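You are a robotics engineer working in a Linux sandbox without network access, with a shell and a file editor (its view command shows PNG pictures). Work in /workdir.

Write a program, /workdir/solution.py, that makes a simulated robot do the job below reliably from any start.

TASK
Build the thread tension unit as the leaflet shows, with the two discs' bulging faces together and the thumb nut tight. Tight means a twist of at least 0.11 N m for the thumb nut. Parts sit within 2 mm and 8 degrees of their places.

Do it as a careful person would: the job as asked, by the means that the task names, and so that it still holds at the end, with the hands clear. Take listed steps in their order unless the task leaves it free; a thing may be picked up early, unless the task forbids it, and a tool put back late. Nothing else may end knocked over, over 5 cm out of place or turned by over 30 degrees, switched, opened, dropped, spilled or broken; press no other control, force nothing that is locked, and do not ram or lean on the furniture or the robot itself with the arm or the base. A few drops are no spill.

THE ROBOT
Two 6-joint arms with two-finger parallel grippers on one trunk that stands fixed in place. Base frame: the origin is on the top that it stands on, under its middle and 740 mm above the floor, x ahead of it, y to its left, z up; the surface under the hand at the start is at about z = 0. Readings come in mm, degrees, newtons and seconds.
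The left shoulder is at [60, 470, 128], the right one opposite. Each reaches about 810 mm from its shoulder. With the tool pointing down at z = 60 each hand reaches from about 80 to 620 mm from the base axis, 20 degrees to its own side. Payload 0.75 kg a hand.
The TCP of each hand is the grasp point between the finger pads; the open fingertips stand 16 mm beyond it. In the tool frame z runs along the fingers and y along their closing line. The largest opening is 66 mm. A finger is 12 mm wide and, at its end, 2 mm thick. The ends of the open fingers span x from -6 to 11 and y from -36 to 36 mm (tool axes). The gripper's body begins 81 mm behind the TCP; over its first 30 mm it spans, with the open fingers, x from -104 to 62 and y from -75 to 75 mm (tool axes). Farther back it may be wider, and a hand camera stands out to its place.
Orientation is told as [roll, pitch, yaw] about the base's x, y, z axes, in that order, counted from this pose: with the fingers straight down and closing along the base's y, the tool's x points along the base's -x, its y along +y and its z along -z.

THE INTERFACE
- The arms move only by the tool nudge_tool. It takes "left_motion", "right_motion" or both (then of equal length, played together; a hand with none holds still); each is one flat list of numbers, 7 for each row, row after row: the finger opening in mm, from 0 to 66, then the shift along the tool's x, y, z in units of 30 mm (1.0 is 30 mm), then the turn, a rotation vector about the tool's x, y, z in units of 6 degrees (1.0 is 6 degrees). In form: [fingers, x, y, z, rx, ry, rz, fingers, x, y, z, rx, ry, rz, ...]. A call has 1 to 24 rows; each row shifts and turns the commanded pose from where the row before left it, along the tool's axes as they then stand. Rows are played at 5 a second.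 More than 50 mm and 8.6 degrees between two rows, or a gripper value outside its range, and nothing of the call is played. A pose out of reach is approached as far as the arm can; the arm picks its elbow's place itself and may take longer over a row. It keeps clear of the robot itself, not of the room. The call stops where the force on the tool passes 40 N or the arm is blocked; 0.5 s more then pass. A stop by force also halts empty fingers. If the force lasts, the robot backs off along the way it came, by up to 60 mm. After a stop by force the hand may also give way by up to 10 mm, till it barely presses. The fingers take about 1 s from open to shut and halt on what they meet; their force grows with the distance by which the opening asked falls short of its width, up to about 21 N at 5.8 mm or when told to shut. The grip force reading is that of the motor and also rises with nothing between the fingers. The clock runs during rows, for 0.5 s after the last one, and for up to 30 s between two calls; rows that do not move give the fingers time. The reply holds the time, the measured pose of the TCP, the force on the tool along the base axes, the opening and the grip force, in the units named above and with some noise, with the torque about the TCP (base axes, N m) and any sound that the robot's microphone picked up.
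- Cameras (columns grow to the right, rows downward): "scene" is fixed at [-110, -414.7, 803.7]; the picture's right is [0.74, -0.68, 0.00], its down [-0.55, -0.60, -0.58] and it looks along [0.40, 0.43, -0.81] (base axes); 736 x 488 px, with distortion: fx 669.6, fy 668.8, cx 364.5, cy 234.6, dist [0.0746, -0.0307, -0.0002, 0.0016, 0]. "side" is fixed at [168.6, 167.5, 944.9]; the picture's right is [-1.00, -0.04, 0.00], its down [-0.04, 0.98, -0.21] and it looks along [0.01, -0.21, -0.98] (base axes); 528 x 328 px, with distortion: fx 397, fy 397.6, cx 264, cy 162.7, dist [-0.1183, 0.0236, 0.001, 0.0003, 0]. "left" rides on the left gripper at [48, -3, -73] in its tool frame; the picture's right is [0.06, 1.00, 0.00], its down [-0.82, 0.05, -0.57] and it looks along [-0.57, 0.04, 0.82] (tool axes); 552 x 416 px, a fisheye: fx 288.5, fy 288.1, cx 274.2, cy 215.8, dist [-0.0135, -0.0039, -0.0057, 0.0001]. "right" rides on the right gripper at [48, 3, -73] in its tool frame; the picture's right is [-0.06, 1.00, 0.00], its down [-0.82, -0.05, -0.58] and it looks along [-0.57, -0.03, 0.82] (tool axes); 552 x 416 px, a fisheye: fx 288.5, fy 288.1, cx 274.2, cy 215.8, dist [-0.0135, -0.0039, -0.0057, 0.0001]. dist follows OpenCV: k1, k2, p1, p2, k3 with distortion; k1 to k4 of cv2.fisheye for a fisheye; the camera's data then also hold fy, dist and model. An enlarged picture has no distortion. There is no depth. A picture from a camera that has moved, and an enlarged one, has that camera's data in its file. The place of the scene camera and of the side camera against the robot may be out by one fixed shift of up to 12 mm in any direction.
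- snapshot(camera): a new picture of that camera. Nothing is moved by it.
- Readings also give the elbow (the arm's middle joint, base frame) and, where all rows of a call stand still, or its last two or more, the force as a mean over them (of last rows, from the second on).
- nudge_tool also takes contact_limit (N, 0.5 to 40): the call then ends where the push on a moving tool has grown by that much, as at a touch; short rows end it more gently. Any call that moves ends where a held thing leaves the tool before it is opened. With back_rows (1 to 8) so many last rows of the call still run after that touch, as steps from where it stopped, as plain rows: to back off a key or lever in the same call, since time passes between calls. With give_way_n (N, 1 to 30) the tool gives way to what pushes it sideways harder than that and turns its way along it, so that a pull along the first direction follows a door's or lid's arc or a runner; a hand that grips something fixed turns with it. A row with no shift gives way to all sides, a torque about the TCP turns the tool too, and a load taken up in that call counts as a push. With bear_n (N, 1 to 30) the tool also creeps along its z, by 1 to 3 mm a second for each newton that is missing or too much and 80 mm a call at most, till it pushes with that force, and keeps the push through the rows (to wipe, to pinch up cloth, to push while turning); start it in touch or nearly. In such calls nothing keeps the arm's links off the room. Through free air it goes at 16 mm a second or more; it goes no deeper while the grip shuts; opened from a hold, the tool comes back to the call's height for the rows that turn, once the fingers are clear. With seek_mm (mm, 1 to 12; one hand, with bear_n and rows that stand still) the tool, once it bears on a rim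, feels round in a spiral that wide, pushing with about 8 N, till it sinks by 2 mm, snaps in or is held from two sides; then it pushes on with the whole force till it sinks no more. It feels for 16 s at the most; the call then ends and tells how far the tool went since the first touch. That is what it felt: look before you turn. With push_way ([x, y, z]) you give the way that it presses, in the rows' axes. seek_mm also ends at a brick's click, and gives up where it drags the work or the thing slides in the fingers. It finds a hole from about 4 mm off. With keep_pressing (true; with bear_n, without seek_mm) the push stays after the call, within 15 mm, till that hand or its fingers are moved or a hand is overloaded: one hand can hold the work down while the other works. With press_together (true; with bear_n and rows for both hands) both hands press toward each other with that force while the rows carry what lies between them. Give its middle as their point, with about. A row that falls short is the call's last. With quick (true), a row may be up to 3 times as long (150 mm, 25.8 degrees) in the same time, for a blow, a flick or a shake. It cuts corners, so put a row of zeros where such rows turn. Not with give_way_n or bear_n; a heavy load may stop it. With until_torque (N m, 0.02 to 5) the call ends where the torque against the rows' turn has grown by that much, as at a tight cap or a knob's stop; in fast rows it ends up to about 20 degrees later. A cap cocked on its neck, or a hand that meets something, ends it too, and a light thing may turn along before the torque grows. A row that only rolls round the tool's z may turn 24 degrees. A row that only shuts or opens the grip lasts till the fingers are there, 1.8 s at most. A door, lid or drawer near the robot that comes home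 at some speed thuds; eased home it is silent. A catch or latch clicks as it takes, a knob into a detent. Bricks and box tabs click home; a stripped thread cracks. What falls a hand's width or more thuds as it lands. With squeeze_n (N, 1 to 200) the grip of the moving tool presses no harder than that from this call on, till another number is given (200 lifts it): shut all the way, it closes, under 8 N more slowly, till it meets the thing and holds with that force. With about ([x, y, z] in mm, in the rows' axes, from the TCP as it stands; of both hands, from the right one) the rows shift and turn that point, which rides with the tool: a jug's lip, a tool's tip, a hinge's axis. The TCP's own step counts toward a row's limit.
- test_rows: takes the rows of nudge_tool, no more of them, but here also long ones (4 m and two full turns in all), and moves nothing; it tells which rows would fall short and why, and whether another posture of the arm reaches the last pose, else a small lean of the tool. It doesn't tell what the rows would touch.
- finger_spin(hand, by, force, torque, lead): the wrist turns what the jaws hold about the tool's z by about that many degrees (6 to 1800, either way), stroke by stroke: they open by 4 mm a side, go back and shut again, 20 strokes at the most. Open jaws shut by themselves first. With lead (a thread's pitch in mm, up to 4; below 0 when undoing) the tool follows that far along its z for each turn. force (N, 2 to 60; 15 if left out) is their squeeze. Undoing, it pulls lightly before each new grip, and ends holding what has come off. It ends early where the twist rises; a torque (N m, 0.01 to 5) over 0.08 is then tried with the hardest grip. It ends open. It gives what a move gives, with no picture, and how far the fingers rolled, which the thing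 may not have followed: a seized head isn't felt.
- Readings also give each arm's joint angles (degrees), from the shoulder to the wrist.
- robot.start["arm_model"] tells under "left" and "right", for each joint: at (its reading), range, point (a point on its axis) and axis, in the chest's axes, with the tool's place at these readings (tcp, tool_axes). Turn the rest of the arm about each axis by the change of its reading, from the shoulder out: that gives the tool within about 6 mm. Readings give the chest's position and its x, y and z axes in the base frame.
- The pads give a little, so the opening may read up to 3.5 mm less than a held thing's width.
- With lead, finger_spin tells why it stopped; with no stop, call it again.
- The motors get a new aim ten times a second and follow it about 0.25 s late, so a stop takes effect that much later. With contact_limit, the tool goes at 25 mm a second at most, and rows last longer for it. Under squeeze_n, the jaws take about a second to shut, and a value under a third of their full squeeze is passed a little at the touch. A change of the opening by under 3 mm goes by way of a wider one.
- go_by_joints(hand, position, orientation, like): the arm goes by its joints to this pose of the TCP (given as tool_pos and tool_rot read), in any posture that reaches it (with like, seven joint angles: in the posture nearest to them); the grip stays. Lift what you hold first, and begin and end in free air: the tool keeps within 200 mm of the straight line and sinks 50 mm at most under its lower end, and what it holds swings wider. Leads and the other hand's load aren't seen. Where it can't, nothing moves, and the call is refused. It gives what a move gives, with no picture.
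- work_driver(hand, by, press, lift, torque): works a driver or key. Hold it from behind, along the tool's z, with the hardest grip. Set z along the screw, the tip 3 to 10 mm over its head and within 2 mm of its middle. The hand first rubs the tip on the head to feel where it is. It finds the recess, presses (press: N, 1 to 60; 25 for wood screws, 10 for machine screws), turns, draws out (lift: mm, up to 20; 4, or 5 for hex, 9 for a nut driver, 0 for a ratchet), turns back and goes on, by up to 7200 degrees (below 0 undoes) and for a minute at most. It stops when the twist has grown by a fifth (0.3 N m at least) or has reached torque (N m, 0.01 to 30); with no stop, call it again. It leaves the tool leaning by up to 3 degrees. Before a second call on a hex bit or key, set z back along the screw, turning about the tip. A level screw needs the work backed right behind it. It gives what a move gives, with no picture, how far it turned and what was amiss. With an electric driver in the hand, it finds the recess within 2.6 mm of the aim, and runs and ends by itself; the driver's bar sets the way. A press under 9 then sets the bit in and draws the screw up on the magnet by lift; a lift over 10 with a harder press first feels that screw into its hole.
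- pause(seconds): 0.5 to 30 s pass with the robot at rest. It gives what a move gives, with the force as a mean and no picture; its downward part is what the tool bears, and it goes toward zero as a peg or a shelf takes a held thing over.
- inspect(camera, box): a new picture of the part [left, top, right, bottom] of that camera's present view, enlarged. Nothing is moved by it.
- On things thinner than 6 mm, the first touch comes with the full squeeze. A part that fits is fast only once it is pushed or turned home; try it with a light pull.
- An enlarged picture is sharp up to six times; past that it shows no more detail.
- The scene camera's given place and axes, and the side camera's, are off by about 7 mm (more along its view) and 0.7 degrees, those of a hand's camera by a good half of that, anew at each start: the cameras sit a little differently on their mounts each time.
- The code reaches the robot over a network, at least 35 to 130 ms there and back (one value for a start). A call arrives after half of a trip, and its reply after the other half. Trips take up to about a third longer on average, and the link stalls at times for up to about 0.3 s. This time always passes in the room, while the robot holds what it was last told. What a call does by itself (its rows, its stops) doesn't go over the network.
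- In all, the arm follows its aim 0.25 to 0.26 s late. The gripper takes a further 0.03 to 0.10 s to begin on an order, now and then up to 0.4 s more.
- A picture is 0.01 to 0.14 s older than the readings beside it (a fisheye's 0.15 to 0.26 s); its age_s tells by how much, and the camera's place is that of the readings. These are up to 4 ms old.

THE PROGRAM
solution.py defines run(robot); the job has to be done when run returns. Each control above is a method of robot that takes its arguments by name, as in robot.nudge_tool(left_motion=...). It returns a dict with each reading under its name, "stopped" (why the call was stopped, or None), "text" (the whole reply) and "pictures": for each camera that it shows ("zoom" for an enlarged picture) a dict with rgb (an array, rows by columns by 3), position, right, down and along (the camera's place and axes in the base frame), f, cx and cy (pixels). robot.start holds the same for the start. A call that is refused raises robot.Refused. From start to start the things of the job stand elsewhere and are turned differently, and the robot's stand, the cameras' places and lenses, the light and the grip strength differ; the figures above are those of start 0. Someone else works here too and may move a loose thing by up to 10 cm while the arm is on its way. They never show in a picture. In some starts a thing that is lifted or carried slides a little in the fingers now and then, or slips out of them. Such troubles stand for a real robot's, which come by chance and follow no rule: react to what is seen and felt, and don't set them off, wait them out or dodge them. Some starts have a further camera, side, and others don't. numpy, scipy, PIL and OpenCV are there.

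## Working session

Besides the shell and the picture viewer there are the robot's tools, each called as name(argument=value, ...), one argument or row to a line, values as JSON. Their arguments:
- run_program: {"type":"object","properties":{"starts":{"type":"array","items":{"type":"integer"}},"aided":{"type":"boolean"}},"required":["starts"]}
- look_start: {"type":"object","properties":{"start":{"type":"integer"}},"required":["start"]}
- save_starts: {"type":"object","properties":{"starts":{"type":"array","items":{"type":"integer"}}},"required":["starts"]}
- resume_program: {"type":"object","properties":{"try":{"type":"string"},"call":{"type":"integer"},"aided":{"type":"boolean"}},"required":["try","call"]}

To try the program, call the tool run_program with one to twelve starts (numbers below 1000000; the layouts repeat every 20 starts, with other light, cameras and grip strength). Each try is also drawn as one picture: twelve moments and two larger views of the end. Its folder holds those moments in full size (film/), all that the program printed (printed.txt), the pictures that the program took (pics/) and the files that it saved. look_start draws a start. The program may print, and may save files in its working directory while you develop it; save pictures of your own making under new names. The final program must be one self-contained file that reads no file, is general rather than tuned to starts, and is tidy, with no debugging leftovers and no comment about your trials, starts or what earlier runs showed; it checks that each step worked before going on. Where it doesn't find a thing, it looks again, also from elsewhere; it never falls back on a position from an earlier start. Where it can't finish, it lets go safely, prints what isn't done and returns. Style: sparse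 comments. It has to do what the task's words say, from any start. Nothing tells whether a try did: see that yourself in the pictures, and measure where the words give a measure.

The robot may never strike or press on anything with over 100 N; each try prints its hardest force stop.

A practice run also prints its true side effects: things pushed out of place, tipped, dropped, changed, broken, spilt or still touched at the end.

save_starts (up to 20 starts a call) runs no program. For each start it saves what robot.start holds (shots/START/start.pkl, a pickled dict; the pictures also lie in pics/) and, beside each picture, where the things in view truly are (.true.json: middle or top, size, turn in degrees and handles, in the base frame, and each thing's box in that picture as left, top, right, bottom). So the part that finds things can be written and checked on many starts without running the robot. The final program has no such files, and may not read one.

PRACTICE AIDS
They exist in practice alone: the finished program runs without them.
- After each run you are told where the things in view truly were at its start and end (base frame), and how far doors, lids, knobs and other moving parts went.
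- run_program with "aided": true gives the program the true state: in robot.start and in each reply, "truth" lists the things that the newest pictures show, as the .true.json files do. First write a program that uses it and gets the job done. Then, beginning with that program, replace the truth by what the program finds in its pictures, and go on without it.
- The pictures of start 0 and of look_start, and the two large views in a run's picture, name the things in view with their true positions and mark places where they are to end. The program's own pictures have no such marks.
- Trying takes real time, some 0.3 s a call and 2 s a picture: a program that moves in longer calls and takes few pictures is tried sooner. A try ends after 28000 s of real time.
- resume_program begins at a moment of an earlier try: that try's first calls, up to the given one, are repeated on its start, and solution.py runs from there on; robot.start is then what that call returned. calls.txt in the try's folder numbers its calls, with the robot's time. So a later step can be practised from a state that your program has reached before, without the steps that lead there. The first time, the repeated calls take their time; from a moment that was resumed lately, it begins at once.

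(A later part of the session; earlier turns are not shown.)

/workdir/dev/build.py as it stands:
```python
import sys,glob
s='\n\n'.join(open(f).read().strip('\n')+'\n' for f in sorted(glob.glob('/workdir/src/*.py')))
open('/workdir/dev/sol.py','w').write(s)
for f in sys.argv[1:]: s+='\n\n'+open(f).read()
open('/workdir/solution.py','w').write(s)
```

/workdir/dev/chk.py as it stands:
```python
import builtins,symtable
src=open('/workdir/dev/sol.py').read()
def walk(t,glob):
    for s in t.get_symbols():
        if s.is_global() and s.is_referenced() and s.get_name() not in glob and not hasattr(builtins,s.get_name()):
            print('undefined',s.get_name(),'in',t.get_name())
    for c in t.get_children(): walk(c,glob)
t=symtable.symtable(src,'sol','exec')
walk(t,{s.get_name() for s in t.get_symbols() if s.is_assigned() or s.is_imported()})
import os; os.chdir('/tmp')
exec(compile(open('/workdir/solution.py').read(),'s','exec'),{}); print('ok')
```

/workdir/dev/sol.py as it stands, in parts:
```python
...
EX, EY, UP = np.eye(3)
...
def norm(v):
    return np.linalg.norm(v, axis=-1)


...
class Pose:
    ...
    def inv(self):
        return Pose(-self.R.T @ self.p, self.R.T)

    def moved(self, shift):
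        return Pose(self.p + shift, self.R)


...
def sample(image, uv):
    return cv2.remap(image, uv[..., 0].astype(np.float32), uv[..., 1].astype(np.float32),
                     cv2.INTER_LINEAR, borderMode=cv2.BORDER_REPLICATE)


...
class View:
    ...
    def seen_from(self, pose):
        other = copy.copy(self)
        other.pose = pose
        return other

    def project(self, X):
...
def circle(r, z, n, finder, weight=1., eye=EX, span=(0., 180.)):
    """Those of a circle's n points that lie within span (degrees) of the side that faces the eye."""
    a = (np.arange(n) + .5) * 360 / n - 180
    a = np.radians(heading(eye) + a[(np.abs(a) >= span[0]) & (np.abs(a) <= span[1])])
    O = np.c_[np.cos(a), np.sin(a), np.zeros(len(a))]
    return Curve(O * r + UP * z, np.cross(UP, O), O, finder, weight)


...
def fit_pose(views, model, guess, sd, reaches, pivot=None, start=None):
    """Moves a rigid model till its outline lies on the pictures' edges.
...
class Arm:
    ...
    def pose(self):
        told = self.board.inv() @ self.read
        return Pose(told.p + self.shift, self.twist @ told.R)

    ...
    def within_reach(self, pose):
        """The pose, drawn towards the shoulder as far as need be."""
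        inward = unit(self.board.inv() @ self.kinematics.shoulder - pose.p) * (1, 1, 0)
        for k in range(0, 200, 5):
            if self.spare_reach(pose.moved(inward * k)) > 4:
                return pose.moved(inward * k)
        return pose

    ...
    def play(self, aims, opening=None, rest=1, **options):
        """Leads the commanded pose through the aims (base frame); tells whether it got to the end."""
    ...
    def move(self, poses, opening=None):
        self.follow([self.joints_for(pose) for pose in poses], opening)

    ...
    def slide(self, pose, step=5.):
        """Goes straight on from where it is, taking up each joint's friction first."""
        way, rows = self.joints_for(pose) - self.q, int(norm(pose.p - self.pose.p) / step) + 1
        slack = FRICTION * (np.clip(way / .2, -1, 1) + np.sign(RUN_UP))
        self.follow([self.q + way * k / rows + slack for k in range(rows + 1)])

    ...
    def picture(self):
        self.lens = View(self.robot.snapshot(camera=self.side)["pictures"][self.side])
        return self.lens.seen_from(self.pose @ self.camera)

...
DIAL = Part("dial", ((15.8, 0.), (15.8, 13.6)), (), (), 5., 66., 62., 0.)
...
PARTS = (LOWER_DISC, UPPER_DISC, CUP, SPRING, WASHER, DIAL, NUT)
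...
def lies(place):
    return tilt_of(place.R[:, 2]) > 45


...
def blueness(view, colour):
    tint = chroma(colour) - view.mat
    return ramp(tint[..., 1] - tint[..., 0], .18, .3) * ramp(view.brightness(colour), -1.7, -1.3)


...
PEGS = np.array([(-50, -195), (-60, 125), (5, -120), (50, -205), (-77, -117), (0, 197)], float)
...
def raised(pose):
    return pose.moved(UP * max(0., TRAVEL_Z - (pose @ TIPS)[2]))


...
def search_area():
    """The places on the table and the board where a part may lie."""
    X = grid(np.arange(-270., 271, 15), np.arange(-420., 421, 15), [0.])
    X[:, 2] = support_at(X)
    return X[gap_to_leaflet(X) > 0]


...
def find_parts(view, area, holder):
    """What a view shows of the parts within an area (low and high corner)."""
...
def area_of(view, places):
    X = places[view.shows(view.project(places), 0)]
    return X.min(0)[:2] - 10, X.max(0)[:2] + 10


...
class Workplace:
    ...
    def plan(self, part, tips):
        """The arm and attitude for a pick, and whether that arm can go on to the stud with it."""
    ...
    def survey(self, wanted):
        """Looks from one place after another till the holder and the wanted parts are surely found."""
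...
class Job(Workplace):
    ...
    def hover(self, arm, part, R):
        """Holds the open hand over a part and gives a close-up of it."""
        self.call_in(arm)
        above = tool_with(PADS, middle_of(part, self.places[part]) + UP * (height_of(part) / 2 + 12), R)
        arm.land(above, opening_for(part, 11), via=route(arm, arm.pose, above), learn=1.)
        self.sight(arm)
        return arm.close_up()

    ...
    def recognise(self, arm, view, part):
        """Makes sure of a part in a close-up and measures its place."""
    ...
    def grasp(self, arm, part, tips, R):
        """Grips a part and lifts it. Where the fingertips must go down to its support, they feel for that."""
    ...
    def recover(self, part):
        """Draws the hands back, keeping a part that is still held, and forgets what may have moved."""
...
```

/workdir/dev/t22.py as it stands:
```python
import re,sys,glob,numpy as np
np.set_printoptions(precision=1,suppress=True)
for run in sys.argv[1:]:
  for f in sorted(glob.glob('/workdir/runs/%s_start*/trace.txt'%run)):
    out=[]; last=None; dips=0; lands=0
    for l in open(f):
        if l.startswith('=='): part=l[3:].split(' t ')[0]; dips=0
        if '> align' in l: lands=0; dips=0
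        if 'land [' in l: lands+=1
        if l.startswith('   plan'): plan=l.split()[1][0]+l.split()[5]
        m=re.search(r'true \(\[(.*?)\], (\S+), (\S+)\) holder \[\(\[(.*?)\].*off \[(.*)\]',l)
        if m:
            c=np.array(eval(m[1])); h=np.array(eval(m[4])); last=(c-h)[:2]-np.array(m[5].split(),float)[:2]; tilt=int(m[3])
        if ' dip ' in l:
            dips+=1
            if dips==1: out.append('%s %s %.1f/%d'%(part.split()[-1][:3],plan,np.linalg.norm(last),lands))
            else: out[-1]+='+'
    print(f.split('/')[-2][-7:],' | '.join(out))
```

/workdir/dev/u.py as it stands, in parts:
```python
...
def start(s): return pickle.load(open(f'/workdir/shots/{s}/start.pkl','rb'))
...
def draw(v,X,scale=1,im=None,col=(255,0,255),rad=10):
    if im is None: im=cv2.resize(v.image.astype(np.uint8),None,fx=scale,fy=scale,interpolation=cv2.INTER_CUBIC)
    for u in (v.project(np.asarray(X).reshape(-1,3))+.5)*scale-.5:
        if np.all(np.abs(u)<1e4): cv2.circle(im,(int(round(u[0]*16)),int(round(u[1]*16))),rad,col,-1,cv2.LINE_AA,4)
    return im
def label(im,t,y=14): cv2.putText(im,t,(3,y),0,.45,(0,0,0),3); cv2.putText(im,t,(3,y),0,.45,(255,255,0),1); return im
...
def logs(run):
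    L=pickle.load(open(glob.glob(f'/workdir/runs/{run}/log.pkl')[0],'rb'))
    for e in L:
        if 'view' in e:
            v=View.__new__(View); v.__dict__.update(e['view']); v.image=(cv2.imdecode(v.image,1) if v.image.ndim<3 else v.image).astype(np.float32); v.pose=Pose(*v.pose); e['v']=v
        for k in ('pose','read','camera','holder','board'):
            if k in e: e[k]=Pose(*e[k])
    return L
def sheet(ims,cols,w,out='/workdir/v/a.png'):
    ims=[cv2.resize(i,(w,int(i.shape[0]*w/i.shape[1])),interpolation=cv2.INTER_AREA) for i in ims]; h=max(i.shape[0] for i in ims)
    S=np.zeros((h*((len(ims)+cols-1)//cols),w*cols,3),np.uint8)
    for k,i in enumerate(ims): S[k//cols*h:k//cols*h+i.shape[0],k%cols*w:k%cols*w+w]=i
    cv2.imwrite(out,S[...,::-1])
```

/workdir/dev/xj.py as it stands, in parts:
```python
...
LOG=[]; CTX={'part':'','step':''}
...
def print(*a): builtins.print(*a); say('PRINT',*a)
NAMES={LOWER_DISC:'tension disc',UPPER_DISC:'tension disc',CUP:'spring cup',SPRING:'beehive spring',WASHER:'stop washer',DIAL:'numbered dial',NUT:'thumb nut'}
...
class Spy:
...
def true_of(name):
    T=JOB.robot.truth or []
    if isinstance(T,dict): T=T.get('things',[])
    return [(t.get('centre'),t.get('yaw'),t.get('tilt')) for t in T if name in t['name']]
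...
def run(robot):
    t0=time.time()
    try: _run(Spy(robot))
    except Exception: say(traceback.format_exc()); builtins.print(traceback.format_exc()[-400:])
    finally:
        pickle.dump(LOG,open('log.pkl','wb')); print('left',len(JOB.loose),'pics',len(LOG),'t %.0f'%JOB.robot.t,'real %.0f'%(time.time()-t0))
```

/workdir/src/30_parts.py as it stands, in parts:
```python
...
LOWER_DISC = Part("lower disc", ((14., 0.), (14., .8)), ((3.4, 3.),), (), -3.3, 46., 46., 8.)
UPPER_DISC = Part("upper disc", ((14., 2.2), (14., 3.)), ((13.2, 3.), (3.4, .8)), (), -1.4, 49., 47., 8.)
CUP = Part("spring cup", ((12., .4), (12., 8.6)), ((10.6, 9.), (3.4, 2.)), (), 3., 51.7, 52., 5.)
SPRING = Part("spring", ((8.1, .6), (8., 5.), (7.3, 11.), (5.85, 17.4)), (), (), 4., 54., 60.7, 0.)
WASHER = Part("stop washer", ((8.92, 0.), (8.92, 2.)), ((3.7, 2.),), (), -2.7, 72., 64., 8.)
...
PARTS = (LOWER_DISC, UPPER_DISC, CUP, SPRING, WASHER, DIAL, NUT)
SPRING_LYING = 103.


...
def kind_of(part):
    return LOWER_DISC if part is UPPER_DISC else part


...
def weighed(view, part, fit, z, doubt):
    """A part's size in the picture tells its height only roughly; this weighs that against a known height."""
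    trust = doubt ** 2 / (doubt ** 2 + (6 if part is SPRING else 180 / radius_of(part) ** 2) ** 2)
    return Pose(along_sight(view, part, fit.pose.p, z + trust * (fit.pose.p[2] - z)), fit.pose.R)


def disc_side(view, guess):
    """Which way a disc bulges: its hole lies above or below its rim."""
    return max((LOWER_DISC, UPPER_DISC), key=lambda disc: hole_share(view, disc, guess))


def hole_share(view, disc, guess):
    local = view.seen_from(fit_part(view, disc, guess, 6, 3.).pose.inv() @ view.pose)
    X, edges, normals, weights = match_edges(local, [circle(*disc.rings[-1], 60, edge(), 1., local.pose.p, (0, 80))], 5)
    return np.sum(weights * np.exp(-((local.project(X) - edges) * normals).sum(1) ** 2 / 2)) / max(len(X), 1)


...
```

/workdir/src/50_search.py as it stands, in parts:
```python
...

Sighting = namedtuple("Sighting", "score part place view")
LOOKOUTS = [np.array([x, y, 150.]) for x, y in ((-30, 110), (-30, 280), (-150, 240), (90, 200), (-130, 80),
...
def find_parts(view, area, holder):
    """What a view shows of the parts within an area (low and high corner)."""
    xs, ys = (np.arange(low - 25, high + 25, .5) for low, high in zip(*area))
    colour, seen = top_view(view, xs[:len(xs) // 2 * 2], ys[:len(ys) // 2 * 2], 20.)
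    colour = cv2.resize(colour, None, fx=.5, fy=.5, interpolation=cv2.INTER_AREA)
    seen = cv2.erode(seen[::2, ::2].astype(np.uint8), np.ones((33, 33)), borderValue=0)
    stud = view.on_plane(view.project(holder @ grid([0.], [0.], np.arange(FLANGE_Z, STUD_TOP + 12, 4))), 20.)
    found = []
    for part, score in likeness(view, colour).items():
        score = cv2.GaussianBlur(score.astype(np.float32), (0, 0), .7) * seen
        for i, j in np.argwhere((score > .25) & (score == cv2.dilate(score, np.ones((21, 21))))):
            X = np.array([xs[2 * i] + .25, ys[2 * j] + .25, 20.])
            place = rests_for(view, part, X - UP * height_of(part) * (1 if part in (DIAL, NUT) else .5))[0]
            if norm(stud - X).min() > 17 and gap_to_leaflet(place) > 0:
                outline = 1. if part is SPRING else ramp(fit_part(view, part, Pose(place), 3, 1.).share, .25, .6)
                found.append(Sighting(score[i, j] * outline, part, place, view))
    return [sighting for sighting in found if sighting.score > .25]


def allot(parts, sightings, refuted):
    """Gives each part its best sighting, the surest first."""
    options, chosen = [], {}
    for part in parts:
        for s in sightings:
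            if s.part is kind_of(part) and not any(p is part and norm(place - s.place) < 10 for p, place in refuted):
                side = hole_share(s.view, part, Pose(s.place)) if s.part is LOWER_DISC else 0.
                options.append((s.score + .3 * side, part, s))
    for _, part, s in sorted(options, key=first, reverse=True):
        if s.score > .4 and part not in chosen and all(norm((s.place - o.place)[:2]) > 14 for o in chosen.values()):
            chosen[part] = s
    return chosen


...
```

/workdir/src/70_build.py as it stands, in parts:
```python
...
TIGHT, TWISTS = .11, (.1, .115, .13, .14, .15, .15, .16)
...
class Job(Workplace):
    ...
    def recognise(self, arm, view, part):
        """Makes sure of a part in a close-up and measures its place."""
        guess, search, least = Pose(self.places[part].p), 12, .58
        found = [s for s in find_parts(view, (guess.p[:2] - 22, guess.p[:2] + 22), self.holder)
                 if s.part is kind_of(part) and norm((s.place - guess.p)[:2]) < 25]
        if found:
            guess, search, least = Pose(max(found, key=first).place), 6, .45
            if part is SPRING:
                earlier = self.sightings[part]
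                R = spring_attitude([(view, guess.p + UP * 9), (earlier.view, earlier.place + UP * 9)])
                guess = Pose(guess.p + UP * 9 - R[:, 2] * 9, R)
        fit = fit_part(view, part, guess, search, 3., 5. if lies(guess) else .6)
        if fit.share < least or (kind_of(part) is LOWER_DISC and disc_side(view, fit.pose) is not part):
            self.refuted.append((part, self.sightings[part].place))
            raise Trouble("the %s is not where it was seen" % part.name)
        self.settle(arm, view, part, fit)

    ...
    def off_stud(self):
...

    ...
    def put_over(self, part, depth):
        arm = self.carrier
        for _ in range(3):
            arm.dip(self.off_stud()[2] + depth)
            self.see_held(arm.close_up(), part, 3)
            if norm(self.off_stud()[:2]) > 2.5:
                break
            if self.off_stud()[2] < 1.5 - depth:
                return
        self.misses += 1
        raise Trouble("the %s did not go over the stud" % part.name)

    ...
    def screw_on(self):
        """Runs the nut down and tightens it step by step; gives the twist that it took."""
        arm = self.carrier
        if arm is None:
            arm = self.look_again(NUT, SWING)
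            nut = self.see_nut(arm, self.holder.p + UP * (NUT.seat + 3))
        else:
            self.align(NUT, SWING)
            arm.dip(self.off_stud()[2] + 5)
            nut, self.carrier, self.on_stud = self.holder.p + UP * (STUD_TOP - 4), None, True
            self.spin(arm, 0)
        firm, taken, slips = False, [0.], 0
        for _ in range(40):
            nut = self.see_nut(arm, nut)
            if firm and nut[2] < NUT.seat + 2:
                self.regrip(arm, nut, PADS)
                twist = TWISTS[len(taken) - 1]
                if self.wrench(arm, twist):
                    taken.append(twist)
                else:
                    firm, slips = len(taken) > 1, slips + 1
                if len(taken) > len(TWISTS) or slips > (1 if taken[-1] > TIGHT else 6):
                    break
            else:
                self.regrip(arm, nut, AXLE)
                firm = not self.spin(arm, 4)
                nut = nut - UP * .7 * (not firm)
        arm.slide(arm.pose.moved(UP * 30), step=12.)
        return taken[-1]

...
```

```bash
cd /workdir && cat > dev/t28.py <<'E'
import sys,re,glob,numpy as np
R={}
for f in sorted(sum((glob.glob('/workdir/runs/%s_*/trace.txt'%r) for r in sys.argv[1:]),[])):
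    part='';L=open(f).read().split('\n');seen=set()
    for i,l in enumerate(L):
        if l.startswith('=='): part=l[3:l.index(' t ')]
        m=re.search(r"held \[(.*?)\] axis \[(.*?)\] true \(\[(.*?)\], (.*?), (.*?)\).* off \[(.*?)\]",l)
        if m and 'align' in L[i-1] and 'fit#' not in L[i-2]:
            at=np.array(re.search(r' at \[(.*?)\]',L[i-1])[1].split(),float); tz=float(m[3].split(',')[2]); off=float(m[6].split()[2])+90
            R.setdefault(part,{}).setdefault(f,[]).append((at[2]-tz,off-tz,float(m[1].split()[2])))
for p,D in R.items():
    A=np.array([v[-1] for v in D.values()])
    print(p,len(A),'fit-true %.1f sd %.1f'%(A[:,0].mean(),A[:,0].std()),'mine-true %.1f sd %.1f'%(A[:,1].mean(),A[:,1].std()),'held z %.1f sd %.1f'%(A[:,2].mean(),A[:,2].std()))
    if p=='spring': print(np.round(A[:,0]+9,1),np.round(A[:,1]+9,1))
E
python3 dev/t28.py 024 025
```

```text
lower disc 20 fit-true -1.5 sd 0.7 mine-true -1.5 sd 0.7 held z -2.5 sd 0.8
upper disc 19 fit-true -1.1 sd 0.6 mine-true -1.0 sd 0.5 held z -1.5 sd 0.7
spring cup 19 fit-true -3.8 sd 0.6 mine-true -3.8 sd 0.6 held z 2.7 sd 1.3
spring 19 fit-true -10.7 sd 1.2 mine-true -10.1 sd 1.6 held z 4.7 sd 0.8
[-1.3 -0.7 -2.  -2.6 -1.7 -0.6 -0.5 -1.3 -1.1 -1.  -2.5 -1.3 -3.5 -1.1
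 -1.5 -0.1 -1.8 -5.6 -1.6] [-0.1 -2.  -1.5 -1.   0.5 -0.1 -1.8  2.2 -2.8 -0.2 -1.3 -3.  -1.5 -0.7
 -0.5 -2.4  1.4 -5.3 -1.7]
stop washer 19 fit-true -0.9 sd 0.6 mine-true -0.9 sd 0.6 held z -1.8 sd 0.9
dial 19 fit-true -6.7 sd 0.4 mine-true -6.7 sd 0.4 held z 5.1 sd 1.4
thumb nut 18 fit-true -6.0 sd 0.4 mine-true -6.1 sd 0.4 held z 3.9 sd 1.6
```

```bash
cd /workdir; python3 - <<'E'
def sub(f,a,b):
    s=open(f).read(); assert s.count(a)==1,(f,a,s.count(a)); open(f,'w').write(s.replace(a,b))
B='src/70_build.py'
sub(B,"slips > (1 if taken[-1] > TIGHT else 6)","slips > (1 if taken[-1] > 1.25 * TIGHT else 5 if taken[-1] > TIGHT else 10)")
sub(B,"firm, slips = len(taken) > 1, slips + 1","firm, slips = len(taken) > 1, slips + 1")
sub(B,"if norm(self.off_stud()[:2]) > 2.5:","if norm(self.off_stud()[:2]) > (3.8 if part is SPRING else 2.5):")
sub('src/30_parts.py',"((8.1, .6), (8., 5.), (7.3, 11.), (5.85, 17.4))","((8., .6), (7.9, 5.), (7.2, 11.), (5.77, 17.2))")
sub('src/30_parts.py',"(6 if part is SPRING else","(3 if part is SPRING else")
E
python3 dev/build.py dev/xj.py; cat > dev/t29.py <<'E'
import sys; sys.path.insert(0,'/workdir/dev')
from u import *
from multiprocessing import Pool
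area=search_area()
def one(run):
    L=logs(run); out={0:[],1:[]}; near=[]
    for k,e in enumerate(L[1:13],1):
        if e['kind']!='tile': break
        v=e['v']
        for s in find_parts(v,area_of(v,area),e['holder']):
            for j in (0,1):
                if s.part is LOWER_DISC and norm(s.place[:2]-PEGS[j])<10: out[j].append('%d/%d'%tuple(100*hole_share(v,d,Pose(s.place)) for d in (LOWER_DISC,UPPER_DISC)))
    for e in L:
        if e['step']=='hover' and e['kind']=='near' and 'disc' in e['part'] and e.get('fits') and e['fits'][0]['share']>.45:
            f=e['fits'][0]; v=e['v'].seen_from(Pose(*f['cam'])); P=Pose(*f['pose'])
            near.append(('L' if P.p[1]<0 else 'U')+'%d/%d'%tuple(100*hole_share(v,d,P) for d in (LOWER_DISC,UPPER_DISC)))
    return run[9:]+' L '+' '.join(out[0][:3])+' U '+' '.join(out[1][:3])+' | '+' '.join(near)
runs=sorted(sum(([os.path.basename(p) for p in glob.glob('/workdir/runs/%s_*'%r)] for r in sys.argv[1:]),[]))
with Pool(4) as p: print('\n'.join(p.map(one,runs)))
E
nproc; python3 dev/t29.py 024 025
```

```text
2
40 L 98/75 98/73 U 17/93 18/95 | L98/9 U46/91
47 L 99/0 99/4 99/11 U 8/79 8/75 7/81 | L90/51 U45/95
48 L 96/17 97/7 U 3/75 4/85 3/82 | L97/14 U25/91
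50 L 99/0 98/0 U 7/67 6/81 6/83 | L96/43 U51/89
52 L 99/68 U 5/82 5/82 6/85 | L92/41 U40/92
54 L 96/0 95/0 96/0 U 23/94 22/94 | L81/14 U33/90
55 L 95/22 97/20 U 6/76 6/74 6/67 | L93/44 L92/18
56 L 96/0 95/0 94/0 U 27/93 25/94 24/94 | L86/16 U22/94
57 L 95/0 95/0 96/0 U  | L96/13 U43/93
58 L 98/47 99/67 U 5/74 5/76 6/58 | L94/23 U28/94
41 L 96/23 97/20 U 7/80 9/89 | L89/33 U51/93
43 L 98/19 98/14 98/26 U 5/61 5/71 6/71 | L98/16 U45/90
44 L 99/0 99/0 99/0 U 6/72 6/80 | L94/30 U25/92
45 L 98/60 99/84 98/73 U 32/93 33/93 | L98/19 U46/85
46 L 97/19 97/18 97/10 U 5/69 5/77 4/71 | L96/17 U46/71
49 L 96/41 98/33 95/15 U 4/85 5/91 6/88 | U28/90 L89/28 U43/91
51 L 99/70 99/47 99/58 U 5/93 6/88 5/80 | L84/20 U30/97
53 L 97/6 98/7 U 17/95 12/91 | U31/92 L84/25 U31/94
59 L 96/46 96/45 U 8/95 5/92 5/90 | L91/27 U35/93
75 L 99/1 99/0 U 5/78 6/82 5/75 | L96/35 U39/69
```

```bash
cd /workdir && python3 - <<'E'
def sub(f,a,b):
    s=open(f).read(); assert s.count(a)==1,(f,a,s.count(a)); open(f,'w').write(s.replace(a,b))
sub('src/30_parts.py','''def disc_side(view, guess):
    """Which way a disc bulges: its hole lies above or below its rim."""
    return max((LOWER_DISC, UPPER_DISC), key=lambda disc: hole_share(view, disc, guess))
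''','''def bulge_of(view, guess):
    """How surely a disc bulges up (to 1) or down (to -1): its hole lies above or below its rim."""
    return hole_share(view, LOWER_DISC, guess) - hole_share(view, UPPER_DISC, guess)
''')
sub('src/30_parts.py','SPRING_LYING = 103.\n','BULGE = {LOWER_DISC: 1, UPPER_DISC: -1}\nSPRING_LYING = 103.\n')
S='src/50_search.py'
sub(S,'"score part place view")','"score part place view bulge", defaults=(0.,))')
sub(S,'''                found.append(Sighting(score[i, j] * outline, part, place, view))
    return [sighting for sighting in found if sighting.score > .25]
''','''                found.append(Sighting(score[i, j] * outline, part, place, view))
    return [s._replace(bulge=bulge_of(view, Pose(s.place))) if s.part in BULGE else s for s in found if s.score > .4]
''')
sub(S,'''                side = hole_share(s.view, part, Pose(s.place)) if s.part is LOWER_DISC else 0.
                options.append((s.score + .3 * side, part, s))
''','''                bulge = max((o.bulge for o in sightings if norm((o.place - s.place)[:2]) < 14), key=abs)
                options.append((s.score + .3 * bulge * BULGE.get(part, 0), part, s))
''')
sub(S,"if s.score > .4 and part not in chosen and","if part not in chosen and")
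sub('src/70_build.py',"(kind_of(part) is LOWER_DISC and disc_side(view, fit.pose) is not part)","(part in BULGE and BULGE[part] * bulge_of(view, fit.pose) < 0)")
E
python3 dev/build.py dev/xj.py; python3 dev/chk.py; grep -A22 "seated False" runs/025_start49/trace.txt | cut -c1-150;  grep -B8 "seated False" runs/025_start49/trace.txt | cut -c1-200; python3 dev/t22.py 025
```

```text
ok
   seated False
  > look_again call 148 t 183
    land [ 0.1  -0.15  0.16]
    sight 0.42 n78 shift [-6.92  5.28  2.03] [ 0.02 -0.36  0.45] sd [0.39 0.28 0.54 0.11 0.2  0.28]
    holder True [1.65 0.19] -0.0 z 2.40 [ 0.02 -0.35  0.45]
    land [ 0.89  0.78 -1.3 ]
    slide miss [-1.66  1.1  -1.4 ] op 40.0
  > is_seated call 155 t 195
    holder True [ 1.28 -0.08] -0.1 z 2.27 [ 0.01 -0.34  0.45]
   seated True
== stop washer t 195.0 call 156 at [  49.25 -206.75   19.  ]
   plan right roll 1 lean 10 True room 67
  > hover call 156 t 195
    land [1.61 1.11 2.61]
    sight 0.34 n82 shift [-9.66  3.89  4.12] [ 2.    2.66 -2.24] sd [1.73 2.   1.38 0.28 0.44 0.41]
  > recognise call 160 t 204
    fit#86 recognise 0.83 at [  47.65 -205.84   21.6 ] d [-1.56 -2.42  2.6 ] tilt 0.1
  > grasp call 160 t 204
    land [-0.57  0.14  0.3 ]
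    slide miss [-1.11 -1.49 -1.1 ] op 16.8
  > thread call 163 t 211
  > align call 163 t 211
    land [-1.38 -0.05 -3.9 ]
    holder True [ 1.5  -0.01] -0.2 z 2.61 [ 0.42 -0.36  0.48]
    dip 8.4 tips [-0.79  2.79 89.16]
    fit#80 thread 0.79 at [-0.05  1.28 83.37] d [ 0.03 -0.17 -0.6 ] tilt 0.9
    held [-2.66  0.15  4.78] axis [ 0.21 -0.  ] true ([220.0, 71.0, 93.0], -140.0, 1) holder [([220.0, 70.0, 51.0], -90.0, 0)] off [-0.13  1.43 -6.09]
    slide miss [ 0.67  0.14 -0.13] op 15.0
    slide miss [-1.19  1.61 -3.03] op 30.0
  > is_seated call 147 t 183
    holder True [1.29 0.  ] -0.2 z 2.46 [ 0.44 -0.37  0.48]
   seated False
start41 dis r18 1.1/6+ | dis l-0 0.7/3 | cup l10 0.1/10 | spr l-0 0.4/14 | was r18 1.1/4 | dia l-0 0.2/13 | nut l-0 1.1/6
start43 dis r-0 0.8/4 | dis l-0 0.5/2 | cup r-0 0.2/2 | spr r-0 0.2/7 | was r-0 0.2/6+ | dia r-0 0.3/7 | nut r-0 1.8/3
start44 dis r18 0.7/11 | dis l-0 0.7/5 | cup l10 0.6/2 | spr l10 1.8/4 | was r18 2.2/5+ | dia l-0 1.2/2 | nut l-0 1.1/4
start45 dis r-0 0.6/9 | dis l-0 0.6/4 | cup r-0 0.8/3 | spr r10 1.5/4 | was r-0 0.3/5 | dia l-0 0.5/3 | nut l-0 0.4/2
start46 dis r-0 0.5/4 | dis l-0 0.3/5 | cup r-0 1.1/4 | spr l-0 0.4/2 | was r-0 1.1/11 | dia l-0 0.3/2 | nut l-0 1.6/5
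start49 dis r10 0.3/3 | dis l-0 0.9/2 | cup l-0 1.0/5 | spr l-12 0.7/4 | was r10 0.5/4 | dia l-0 0.3/5 | nut l-0 0.6/8
start51 dis r18 1.5/10+ | dis l-0 1.0/5 | cup r18 0.9/4 | spr l-0 1.3/2 | was r18 0.8/4 | dia r18 0.5/2 | nut l-0 1.3/4
start53 dis r18 1.7/3+ | dis l-0 0.6/2 | cup l-0 0.4/4 | spr l-0 2.5/6 | spr l-0 2.3/3 | was r10 1.0/6 | dia r10 0.6/2 | nut l-0 0.3/7
start59 dis r18 1.5/6+ | dis l-0 0.8/4 | cup l10 1.7/4 | spr l-0 3.4/5 | was r10 0.4/3 | dia l-0 1.2/3 | nut l-0 0.2/4
start75 dis r10 0.2/3 | dis l-0 0.1/2 | cup l-0 0.6/5 | spr l-0 0.8/2 | was r10 0.4/4 | dia l-0 0.1/8 | nut l-0 1.1/8
```

```bash
cd /workdir && python3 - <<'E'
import sys; sys.path.insert(0,'/workdir/dev')
from u import *
ims=[]
for run in sorted(os.path.basename(p) for p in glob.glob('/workdir/runs/02[45]_*')):
    L=logs(run)
    for k,e in enumerate(L):
        if e['step']=='is_seated' and e['part']=='spring':
            v=e['v']; fit=fit_pose([v],block_outline,e['holder'],[2,2,1.5,.2,.2,2],(12,6,4,2))
            w=v.seen_from(fit.pose.moved(UP*54).inv()@v.pose)
            def P(h): return np.vstack([circle(6,z,36,None,1.,w.pose.p,(30,70)).X for z in h])
            b=[blueness(w,sample(w.image,w.project(P(h))[None])).mean() for h in (np.arange(11,16,.5),np.arange(28,33,.5))]
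            T=[t['centre'][2] for t in (e['truth'] if isinstance(e['truth'],list) else e['truth']['things']) if 'beehive' in t['name']]
            print(run[9:],k,'%.2f %.2f'%tuple(b),T,end=' | ')
            if run.endswith('49') or b[1]>.45 or b[0]<.45: ims.append(label(draw(w,np.vstack([P([11,16]),P([28,33])]),rad=16),'%s %.2f %.2f'%(run[9:],*b)))
sheet(ims[:8],4,320)
E
```

```text
40 72 0.94 0.42 [63.0] | 47 60 0.95 0.46 [63.0] | 48 45 0.65 0.20 [63.0] | 50 45 0.81 0.12 [63.0] | 52 50 0.92 0.44 [63.0] | 54 54 0.90 0.33 [63.0] | 56 46 0.93 0.39 [63.0] | 57 78 0.85 0.45 [63.0] | 58 47 0.85 0.38 [63.0] | 41 50 0.94 0.40 [63.0] | 43 61 0.98 0.34 [63.0] | 44 50 0.68 0.17 [63.0] | 45 53 0.84 0.03 [63.0] | 46 44 0.92 0.34 [63.0] | 49 81 0.96 0.63 [63.0] | 49 84 0.89 0.35 [63.0] | 51 53 0.79 0.29 [63.0] | 53 103 0.88 0.36 [63.0] | 59 48 0.82 0.42 [63.0] | 75 45 0.92 0.53 [63.0] | 
```

View /workdir/v/a.png

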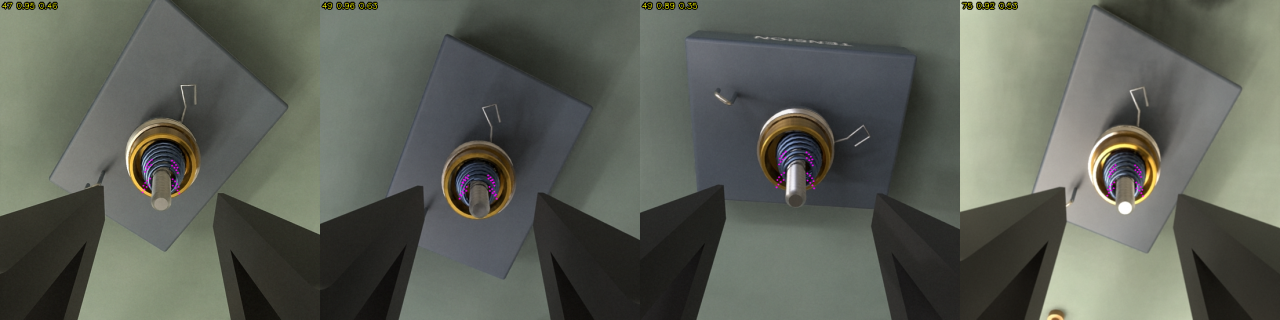

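```bash
cd /workdir; cat > dev/xdrop.py <<'E'
def run(robot):
    S=Spy(robot); J=Job(S); rng=np.random.default_rng(int(abs(robot.start['left_tool_pos'][0])*1000))
    try:
        J.survey(J.loose); out=[]
        for part in PARTS:
            try:
                CTX['part']=part.name
                if part not in J.places: continue
                arm,R,onward=J.plan(part,J.places[part].p+UP*part.grip)
                J.recognise(arm,J.hover(arm,part,R),part)
                if lies(J.places[part]): continue
                J.grasp(arm,part,J.places[part].p+UP*(part.grip+.6),R)
                mode=rng.integers(3)
                if mode==0: pass
                elif mode==1: arm.move([arm.pose.moved(UP*35)])
                else: arm.move([arm.within_reach(raised(arm.pose).moved((J.holder.p-arm.pose.p)*(1,1,0)*rng.uniform(.1,.6)))])
                p0=J.board@(arm.pose@J.held.p)
                arm.play([arm.aim.moved(UP*15)],arm.opening+6); arm.play([],rest=8); J.carrier=None
                arm.picture(); T=true_of(NAMES[part]); T=min(T,key=lambda t:norm(np.array(t[0][:2])-p0[:2])) if T else None
                out.append('%s h%d: %s'%(part.name,p0[2],T and 'd%d z%d t%d'%(norm(np.array(T[0][:2])-p0[:2]),T[0][2],T[2])))
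                arm.slide(raised(arm.pose),step=12.)
            except Trouble as t: out.append('%s %s'%(part.name,t)); J.recover(part)
        builtins.print('; '.join(out)); CTX['part']='after'; J.survey([DIAL])
    except Exception: builtins.print(traceback.format_exc()[-500:])
    finally: pickle.dump(LOG,open('log.pkl','wb'))
E
python3 dev/build.py dev/xj.py dev/xdrop.py
```

```text
(no output)
```

run_program(
  starts=[1,3,4,5,6,10],
  aided=true,
)

```text
start 1: the program ran to its end; ended at 190 s after 129 calls; force stops 0; side effects: none; picture: runs/027_start1/film.png
truly, at the start (base frame, mm): tension disc middle [270.0, -125.0, 21.0], turned -90.0 degrees; tension disc middle [260.0, 195.0, 21.0], turned -90.0 degrees; spring cup middle [325.0, -50.0, 21.0], turned -90.0 degrees; beehive spring middle [404.0, 120.0, 20.0], turned 87.0 degrees; stop washer middle [370.0, -135.0, 20.0], turned -90.0 degrees; numbered dial middle [316.0, 190.0, 18.0], turned -23.0 degrees; thumb nut middle [469.0, -133.0, 18.0], turned 126.0 degrees; tension stud holder middle [320.0, 70.0, 51.0], turned -90.0 degrees; tension unit job board middle [345.0, 70.0, 13.0], turned -90.0 degrees; tension unit leaflet middle [617.0, 100.0, 133.0], turned -91.0 degrees
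truly, at the end (base frame, mm): tension disc middle [269.0, -130.0, 24.0], turned -72.0 degrees; tension disc middle [236.0, 219.0, 13.0], turned 180.0 degrees; spring cup middle [325.0, -3.0, 16.0], turned 91.0 degrees; beehive spring middle [400.0, 126.0, 20.0], turned 93.0 degrees; stop washer middle [370.0, -134.0, 20.0], turned -89.0 degrees; numbered dial middle [307.0, 198.0, 18.0], turned -22.0 degrees; thumb nut middle [467.0, -134.0, 18.0], turned 125.0 degrees; white mailer left inner wall middle [183.0, -666.0, 2.0], turned to 0.0 degrees (shut 90.0, open 0.0); white mailer left back ear middle [262.0, -732.0, 2.0], turned to 0.0 degrees (shut 90.0, open 0.0); white mailer left wall top middle [183.0, -695.0, 2.0], turned to 0.0 degrees (shut 90.0, open 0.0); white mailer left lid wing middle [343.0, -744.0, 2.0], turned to 0.0 degrees (shut 90.0, open 0.0); white mailer left outer wall middle [183.0, -725.0, 2.0], turned to -0.0 degrees (shut 90.0, open 0.0); white mailer left front ear middle [103.0, -732.0, 2.0], turned to -0.0 degrees (shut 90.0, open 0.0); white mailer lid middle [342.0, -835.0, 2.0], turned to -0.0 degrees (shut 90.0, open 0.0); white mailer back wall middle [263.0, -835.0, 2.0], turned to -0.0 degrees (shut 90.0, open 0.0); white mailer tuck flap middle [417.0, -835.0, 2.0], turned to -0.0 degrees (shut 90.0, open 0.0)
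truly, parts that move: white mailer left inner wall turns from 90 (shut) to 0 (open) degrees: 0 at the start, 0 to 0 on the way, 0 at the end; white mailer left wall top turns from 90 (shut) to 0 (open) degrees: 0 at the start, 0 to 0 on the way, 0 at the end; white mailer left lid wing turns from 90 (shut) to 0 (open) degrees: 0 at the start, 0 to 0 on the way, 0 at the end; white mailer lid turns from 90 (shut) to 0 (open) degrees: -0 at the start, -0 to -0 on the way, -0 at the end; white mailer back wall turns from 90 (shut) to 0 (open) degrees: -0 at the start, -0 to -0 on the way, -0 at the end; white mailer tuck flap turns from 90 (shut) to 0 (open) degrees: -0 at the start, -0 to -0 on the way, -0 at the end; white mailer left back ear turns from 90 (shut) to 0 (open) degrees: 0 at the start, 0 to 0 on the way, 0 at the end; white mailer left outer wall turns from 90 (shut) to 0 (open) degrees: -0 at the start, -0 to -0 on the way, -0 at the end
lower disc h58: d0 z24 t58; upper disc h61: d24 z13 t0; spring cup h115: d22 z16 t180; spring h42: d3 z20 t0; stop washer h38: d4 z20 t0; dial h51: d2 z18 t0; thumb nut h25: d7 z18 t0

start 3: the program ran to its end; ended at 235 s after 232 calls; force stops 0; side effects: none; picture: runs/027_start3/film.png
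truly, at the start (base frame, mm): tension disc middle [220.0, -225.0, 21.0], turned -90.0 degrees; tension disc middle [210.0, 95.0, 21.0], turned -90.0 degrees; spring cup middle [275.0, -150.0, 21.0], turned -90.0 degrees; beehive spring middle [164.0, -23.0, 20.0], turned 127.0 degrees; stop washer middle [320.0, -235.0, 20.0], turned -90.0 degrees; numbered dial middle [355.0, -58.0, 18.0], turned -131.0 degrees; thumb nut middle [361.0, -141.0, 18.0], turned -52.0 degrees; tension stud holder middle [270.0, -30.0, 51.0], turned -90.0 degrees; tension unit job board middle [295.0, -30.0, 13.0], turned -90.0 degrees
truly, at the end (base frame, mm): tension disc middle [208.0, -254.0, 13.0], turned 34.0 degrees; tension disc middle [197.0, 122.0, 13.0], turned 148.0 degrees; spring cup middle [275.0, -150.0, 21.0], turned -90.0 degrees; beehive spring middle [164.0, -28.0, 20.0], turned 129.0 degrees; stop washer middle [300.0, -162.0, 12.0], turned -90.0 degrees; numbered dial middle [427.0, -68.0, 18.0], turned -54.0 degrees; thumb nut middle [360.0, -142.0, 18.0], turned -55.0 degrees; tension stud holder middle [270.0, -30.0, 51.0], turned -90.0 degrees; tension unit job board middle [295.0, -30.0, 13.0], turned -90.0 degrees; tension unit leaflet middle [564.0, -16.0, 133.0], turned -91.0 degrees
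truly, parts that move: white mailer left inner wall turns from 90 (shut) to 0 (open) degrees: 0 at the start, 0 to 0 on the way, 0 at the end
lower disc h65: d21 z13 t180; upper disc h58: d27 z13 t0; spring cup h32: d6 z21 t0; spring h48: d7 z20 t0; stop washer h128: d6 z12 t0; dial h107: d118 z18 t180; thumb nut h28: d5 z18 t0

start 4: the program ran to its end; ended at 182 s after 125 calls; force stops 0; side effects: none; picture: runs/027_start4/film.png
truly, at the start (base frame, mm): tension disc middle [220.0, -125.0, 21.0], turned -90.0 degrees; tension disc middle [210.0, 195.0, 21.0], turned -90.0 degrees; spring cup middle [275.0, -50.0, 21.0], turned -90.0 degrees; beehive spring middle [208.0, 87.0, 20.0], turned 156.0 degrees; stop washer middle [320.0, -135.0, 20.0], turned -90.0 degrees; numbered dial middle [280.0, 227.0, 18.0], turned 6.0 degrees; thumb nut middle [395.0, 179.0, 18.0], turned 51.0 degrees; tension stud holder middle [270.0, 70.0, 51.0], turned -90.0 degrees; tension unit job board middle [295.0, 70.0, 13.0], turned -90.0 degrees; tension unit leaflet middle [562.0, 81.0, 133.0], turned -90.0 degrees
truly, at the end (base frame, mm): tension disc middle [194.0, -128.0, 13.0], turned -82.0 degrees; tension disc middle [210.0, 195.0, 21.0], turned -103.0 degrees; spring cup middle [271.0, 4.0, 16.0], turned -89.0 degrees; beehive spring middle [207.0, 89.0, 20.0], turned 157.0 degrees; stop washer middle [305.0, -140.0, 12.0], turned -86.0 degrees; numbered dial middle [272.0, 234.0, 18.0], turned 9.0 degrees; thumb nut middle [359.0, 154.0, 18.0], turned 59.0 degrees; white mailer left lid wing middle [293.0, -744.0, 2.0], turned to 0.0 degrees (shut 90.0, open 0.0); white mailer left inner wall middle [133.0, -666.0, 2.0],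 turned to 0.0 degrees (shut 90.0, open 0.0); white mailer left back ear middle [212.0, -732.0, 2.0], turned to 0.0 degrees (shut 90.0, open 0.0); white mailer left wall top middle [133.0, -695.0, 2.0], turned to 0.0 degrees (shut 90.0, open 0.0); white mailer left outer wall middle [133.0, -725.0, 2.0], turned to -0.0 degrees (shut 90.0, open 0.0); white mailer lid middle [292.0, -835.0, 2.0], turned to -0.0 degrees (shut 90.0, open 0.0); white mailer tuck flap middle [367.0, -835.0, 2.0], turned to -0.0 degrees (shut 90.0, open 0.0); white mailer left front ear middle [53.0, -732.0, 2.0], turned to -0.0 degrees (shut 90.0, open 0.0); tension stud holder middle [270.0, 70.0, 51.0], turned -90.0 degrees
truly, parts that move: white mailer left lid wing turns from 90 (shut) to 0 (open) degrees: 0 at the start, 0 to 0 on the way, 0 at the end; white mailer left inner wall turns from 90 (shut) to 0 (open) degrees: 0 at the start, 0 to 0 on the way, 0 at the end; white mailer left back ear turns from 90 (shut) to 0 (open) degrees: 0 at the start, 0 to 0 on the way, 0 at the end; white mailer left wall top turns from 90 (shut) to 0 (open) degrees: 0 at the start, 0 to 0 on the way, 0 at the end; white mailer left outer wall turns from 90 (shut) to 0 (open) degrees: -0 at the start, -0 to -0 on the way, -0 at the end; white mailer tuck flap turns from 90 (shut) to 0 (open) degrees: -0 at the start, -0 to -0 on the way, -0 at the end; white mailer lid turns from 90 (shut) to 0 (open) degrees: -0 at the start, -0 to -0 on the way, -0 at the end; white mailer left front ear turns from 90 (shut) to 0 (open) degrees: -0 at the start, -0 to -0 on the way, -0 at the end
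lower disc h37: d30 z13 t180; upper disc h39: d15 z21 t180; spring cup h114: d14 z16 t0; spring h30: d15 z20 t0; stop washer h37: d24 z12 t0; dial h55: d13 z18 t0; thumb nut h112: d13 z18 t0

start 5: the program ran to its end; ended at 155 s after 110 calls; force stops 0; side effects: none; picture: runs/027_start5/film.png
truly, at the start (base frame, mm): tension disc middle [220.0, -175.0, 21.0], turned -90.0 degrees; tension disc middle [210.0, 145.0, 21.0], turned -90.0 degrees; spring cup middle [275.0, -100.0, 21.0], turned -90.0 degrees; beehive spring middle [368.0, 8.0, 20.0], turned -154.0 degrees; stop washer middle [320.0, -185.0, 20.0], turned -90.0 degrees; numbered dial middle [403.0, 111.0, 18.0], turned 1.0 degrees; thumb nut middle [221.0, 216.0, 18.0], turned -156.0 degrees; tension stud holder middle [270.0, 20.0, 51.0], turned -90.0 degrees; tension unit job board middle [295.0, 20.0, 13.0], turned -90.0 degrees; tension unit leaflet middle [571.0, 18.0, 133.0], turned -90.0 degrees
truly, at the end (base frame, mm): tension disc middle [238.0, -103.0, 13.0], turned -76.0 degrees; tension disc middle [228.0, 110.0, 13.0], turned -98.0 degrees; spring cup middle [272.0, -109.0, 21.0], turned -86.0 degrees; beehive spring middle [364.0, 2.0, 20.0], turned -148.0 degrees; stop washer middle [320.0, -185.0, 20.0], turned -86.0 degrees; numbered dial middle [391.0, 108.0, 18.0], turned 3.0 degrees; thumb nut middle [233.0, 270.0, 18.0], turned -158.0 degrees; white mailer left inner wall middle [133.0, -716.0, 2.0], turned to 0.0 degrees (shut 90.0, open 0.0); white mailer left lid wing middle [293.0, -794.0, 2.0], turned to 0.0 degrees (shut 90.0, open 0.0); white mailer left back ear middle [212.0, -782.0, 2.0], turned to 0.0 degrees (shut 90.0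, open 0.0); white mailer left wall top middle [133.0, -745.0, 2.0], turned to 0.0 degrees (shut 90.0, open 0.0); white mailer left outer wall middle [133.0, -775.0, 2.0], turned to -0.0 degrees (shut 90.0, open 0.0)
truly, parts that move: white mailer left lid wing turns from 90 (shut) to 0 (open) degrees: 0 at the start, 0 to 0 on the way, 0 at the end; white mailer left inner wall turns from 90 (shut) to 0 (open) degrees: 0 at the start, 0 to 0 on the way, 0 at the end; white mailer left back ear turns from 90 (shut) to 0 (open) degrees: 0 at the start, 0 to 0 on the way, 0 at the end; white mailer left outer wall turns from 90 (shut) to 0 (open) degrees: -0 at the start, -0 to -0 on the way, -0 at the end; white mailer left wall top turns from 90 (shut) to 0 (open) degrees: 0 at the start, 0 to 0 on the way, 0 at the end
lower disc h129: d5 z13 t0; upper disc h128: d7 z13 t180; spring cup h53: d7 z21 t34; spring h41: d4 z20 t0; stop washer h39: d4 z20 t0; dial h107: d6 z18 t0; thumb nut the thumb nut is not where it was seen

start 6: the program ran to its end; ended at 190 s after 137 calls; force stops 0; side effects: none; picture: runs/027_start6/film.png
truly, at the start (base frame, mm): tension disc middle [170.0, -175.0, 21.0], turned -90.0 degrees; tension disc middle [160.0, 145.0, 21.0], turned -90.0 degrees; spring cup middle [225.0, -100.0, 21.0], turned -90.0 degrees; beehive spring middle [255.0, 284.0, 20.0], turned -128.0 degrees; stop washer middle [270.0, -185.0, 20.0], turned -90.0 degrees; numbered dial middle [290.0, 182.0, 18.0], turned 135.0 degrees; thumb nut middle [177.0, 239.0, 18.0], turned -104.0 degrees; tension unit leaflet middle [515.0, 20.0, 133.0], turned -90.0 degrees; tension stud holder middle [220.0, 20.0, 51.0], turned -90.0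 degrees; tension unit job board middle [245.0, 20.0, 13.0], turned -90.0 degrees
truly, at the end (base frame, mm): tension disc middle [170.0, -175.0, 21.0], turned -100.0 degrees; tension disc middle [157.0, 151.0, 22.0], turned -98.0 degrees; spring cup middle [225.0, -101.0, 21.0], turned -90.0 degrees; beehive spring middle [236.0, 304.0, 19.0], turned -132.0 degrees; stop washer middle [271.0, -185.0, 20.0], turned -84.0 degrees; numbered dial middle [258.0, 112.0, 18.0], turned 134.0 degrees; thumb nut middle [172.0, 243.0, 18.0], turned -105.0 degrees; white mailer left lid wing middle [243.0, -794.0, 2.0], turned to 0.0 degrees (shut 90.0, open 0.0); white mailer left back ear middle [162.0, -782.0, 2.0], turned to 0.0 degrees (shut 90.0, open 0.0); white mailer left inner wall middle [83.0, -716.0, 2.0], turned to 0.0 degrees (shut 90.0, open 0.0); white mailer left wall top middle [83.0, -745.0, 2.0], turned to 0.0 degrees (shut 90.0, open 0.0)
truly, parts that move: white mailer left lid wing turns from 90 (shut) to 0 (open) degrees: 0 at the start, 0 to 0 on the way, 0 at the end; white mailer left inner wall turns from 90 (shut) to 0 (open) degrees: 0 at the start, 0 to 0 on the way, 0 at the end; white mailer left wall top turns from 90 (shut) to 0 (open) degrees: 0 at the start, 0 to 0 on the way, 0 at the end; white mailer left back ear turns from 90 (shut) to 0 (open) degrees: 0 at the start, 0 to 0 on the way, 0 at the end
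lower disc h39: d9 z21 t0; upper disc h61: d11 z22 t126; spring cup h34: d10 z21 t0; spring h56: d6 z19 t103; stop washer h39: d13 z20 t0; dial h121: d16 z18 t0; thumb nut h58: d13 z18 t0

start 10: the program ran to its end; ended at 186 s after 132 calls; force stops 0; side effects: none; picture: runs/027_start10/film.png
truly, at the start (base frame, mm): tension disc middle [270.0, -175.0, 21.0], turned -90.0 degrees; tension disc middle [260.0, 145.0, 21.0], turned -90.0 degrees; spring cup middle [325.0, -100.0, 21.0], turned -90.0 degrees; beehive spring middle [237.0, -49.0, 20.0], turned -60.0 degrees; stop washer middle [370.0, -185.0, 20.0], turned -90.0 degrees; numbered dial middle [469.0, 40.0, 18.0], turned -14.0 degrees; thumb nut middle [436.0, 103.0, 18.0], turned 98.0 degrees; tension stud holder middle [320.0, 20.0, 51.0], turned -90.0 degrees; tension unit job board middle [345.0, 20.0, 13.0], turned -90.0 degrees; tension unit leaflet middle [611.0, 54.0, 133.0], turned -91.0 degrees
truly, at the end (base frame, mm): tension disc middle [253.0, -200.0, 13.0], turned 10.0 degrees; tension disc middle [260.0, 145.0, 21.0], turned -100.0 degrees; spring cup middle [318.0, -107.0, 21.0], turned -78.0 degrees; beehive spring middle [236.0, -51.0, 20.0], turned -62.0 degrees; stop washer middle [351.0, -203.0, 12.0], turned -1.0 degrees; numbered dial middle [465.0, 46.0, 18.0], turned -12.0 degrees; thumb nut middle [435.0, 103.0, 18.0], turned 95.0 degrees; white mailer left inner wall middle [183.0, -716.0, 2.0], turned to 0.0 degrees (shut 90.0, open 0.0); white mailer left wall top middle [183.0, -745.0, 2.0], turned to 0.0 degrees (shut 90.0, open 0.0); white mailer left back ear middle [262.0, -782.0, 2.0], turned to 0.0 degrees (shut 90.0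, open 0.0); white mailer left lid wing middle [343.0, -794.0, 2.0], turned to 0.0 degrees (shut 90.0, open 0.0); white mailer left outer wall middle [183.0, -775.0, 2.0], turned to -0.0 degrees (shut 90.0, open 0.0)
truly, parts that move: white mailer left inner wall turns from 90 (shut) to 0 (open) degrees: 0 at the start, 0 to 0 on the way, 0 at the end; white mailer left wall top turns from 90 (shut) to 0 (open) degrees: 0 at the start, 0 to 0 on the way, 0 at the end; white mailer left back ear turns from 90 (shut) to 0 (open) degrees: 0 at the start, 0 to 0 on the way, 0 at the end; white mailer left lid wing turns from 90 (shut) to 0 (open) degrees: 0 at the start, 0 to 0 on the way, 0 at the end; white mailer left outer wall turns from 90 (shut) to 0 (open) degrees: -0 at the start, -0 to -0 on the way, -0 at the end
lower disc h60: d23 z13 t180; upper disc h36: d12 z21 t180; spring cup h51: d16 z21 t33; spring h28: d14 z20 t0; stop washer h59: d23 z12 t180; dial h37: d14 z18 t0; thumb nut h25: d15 z18 t0
```

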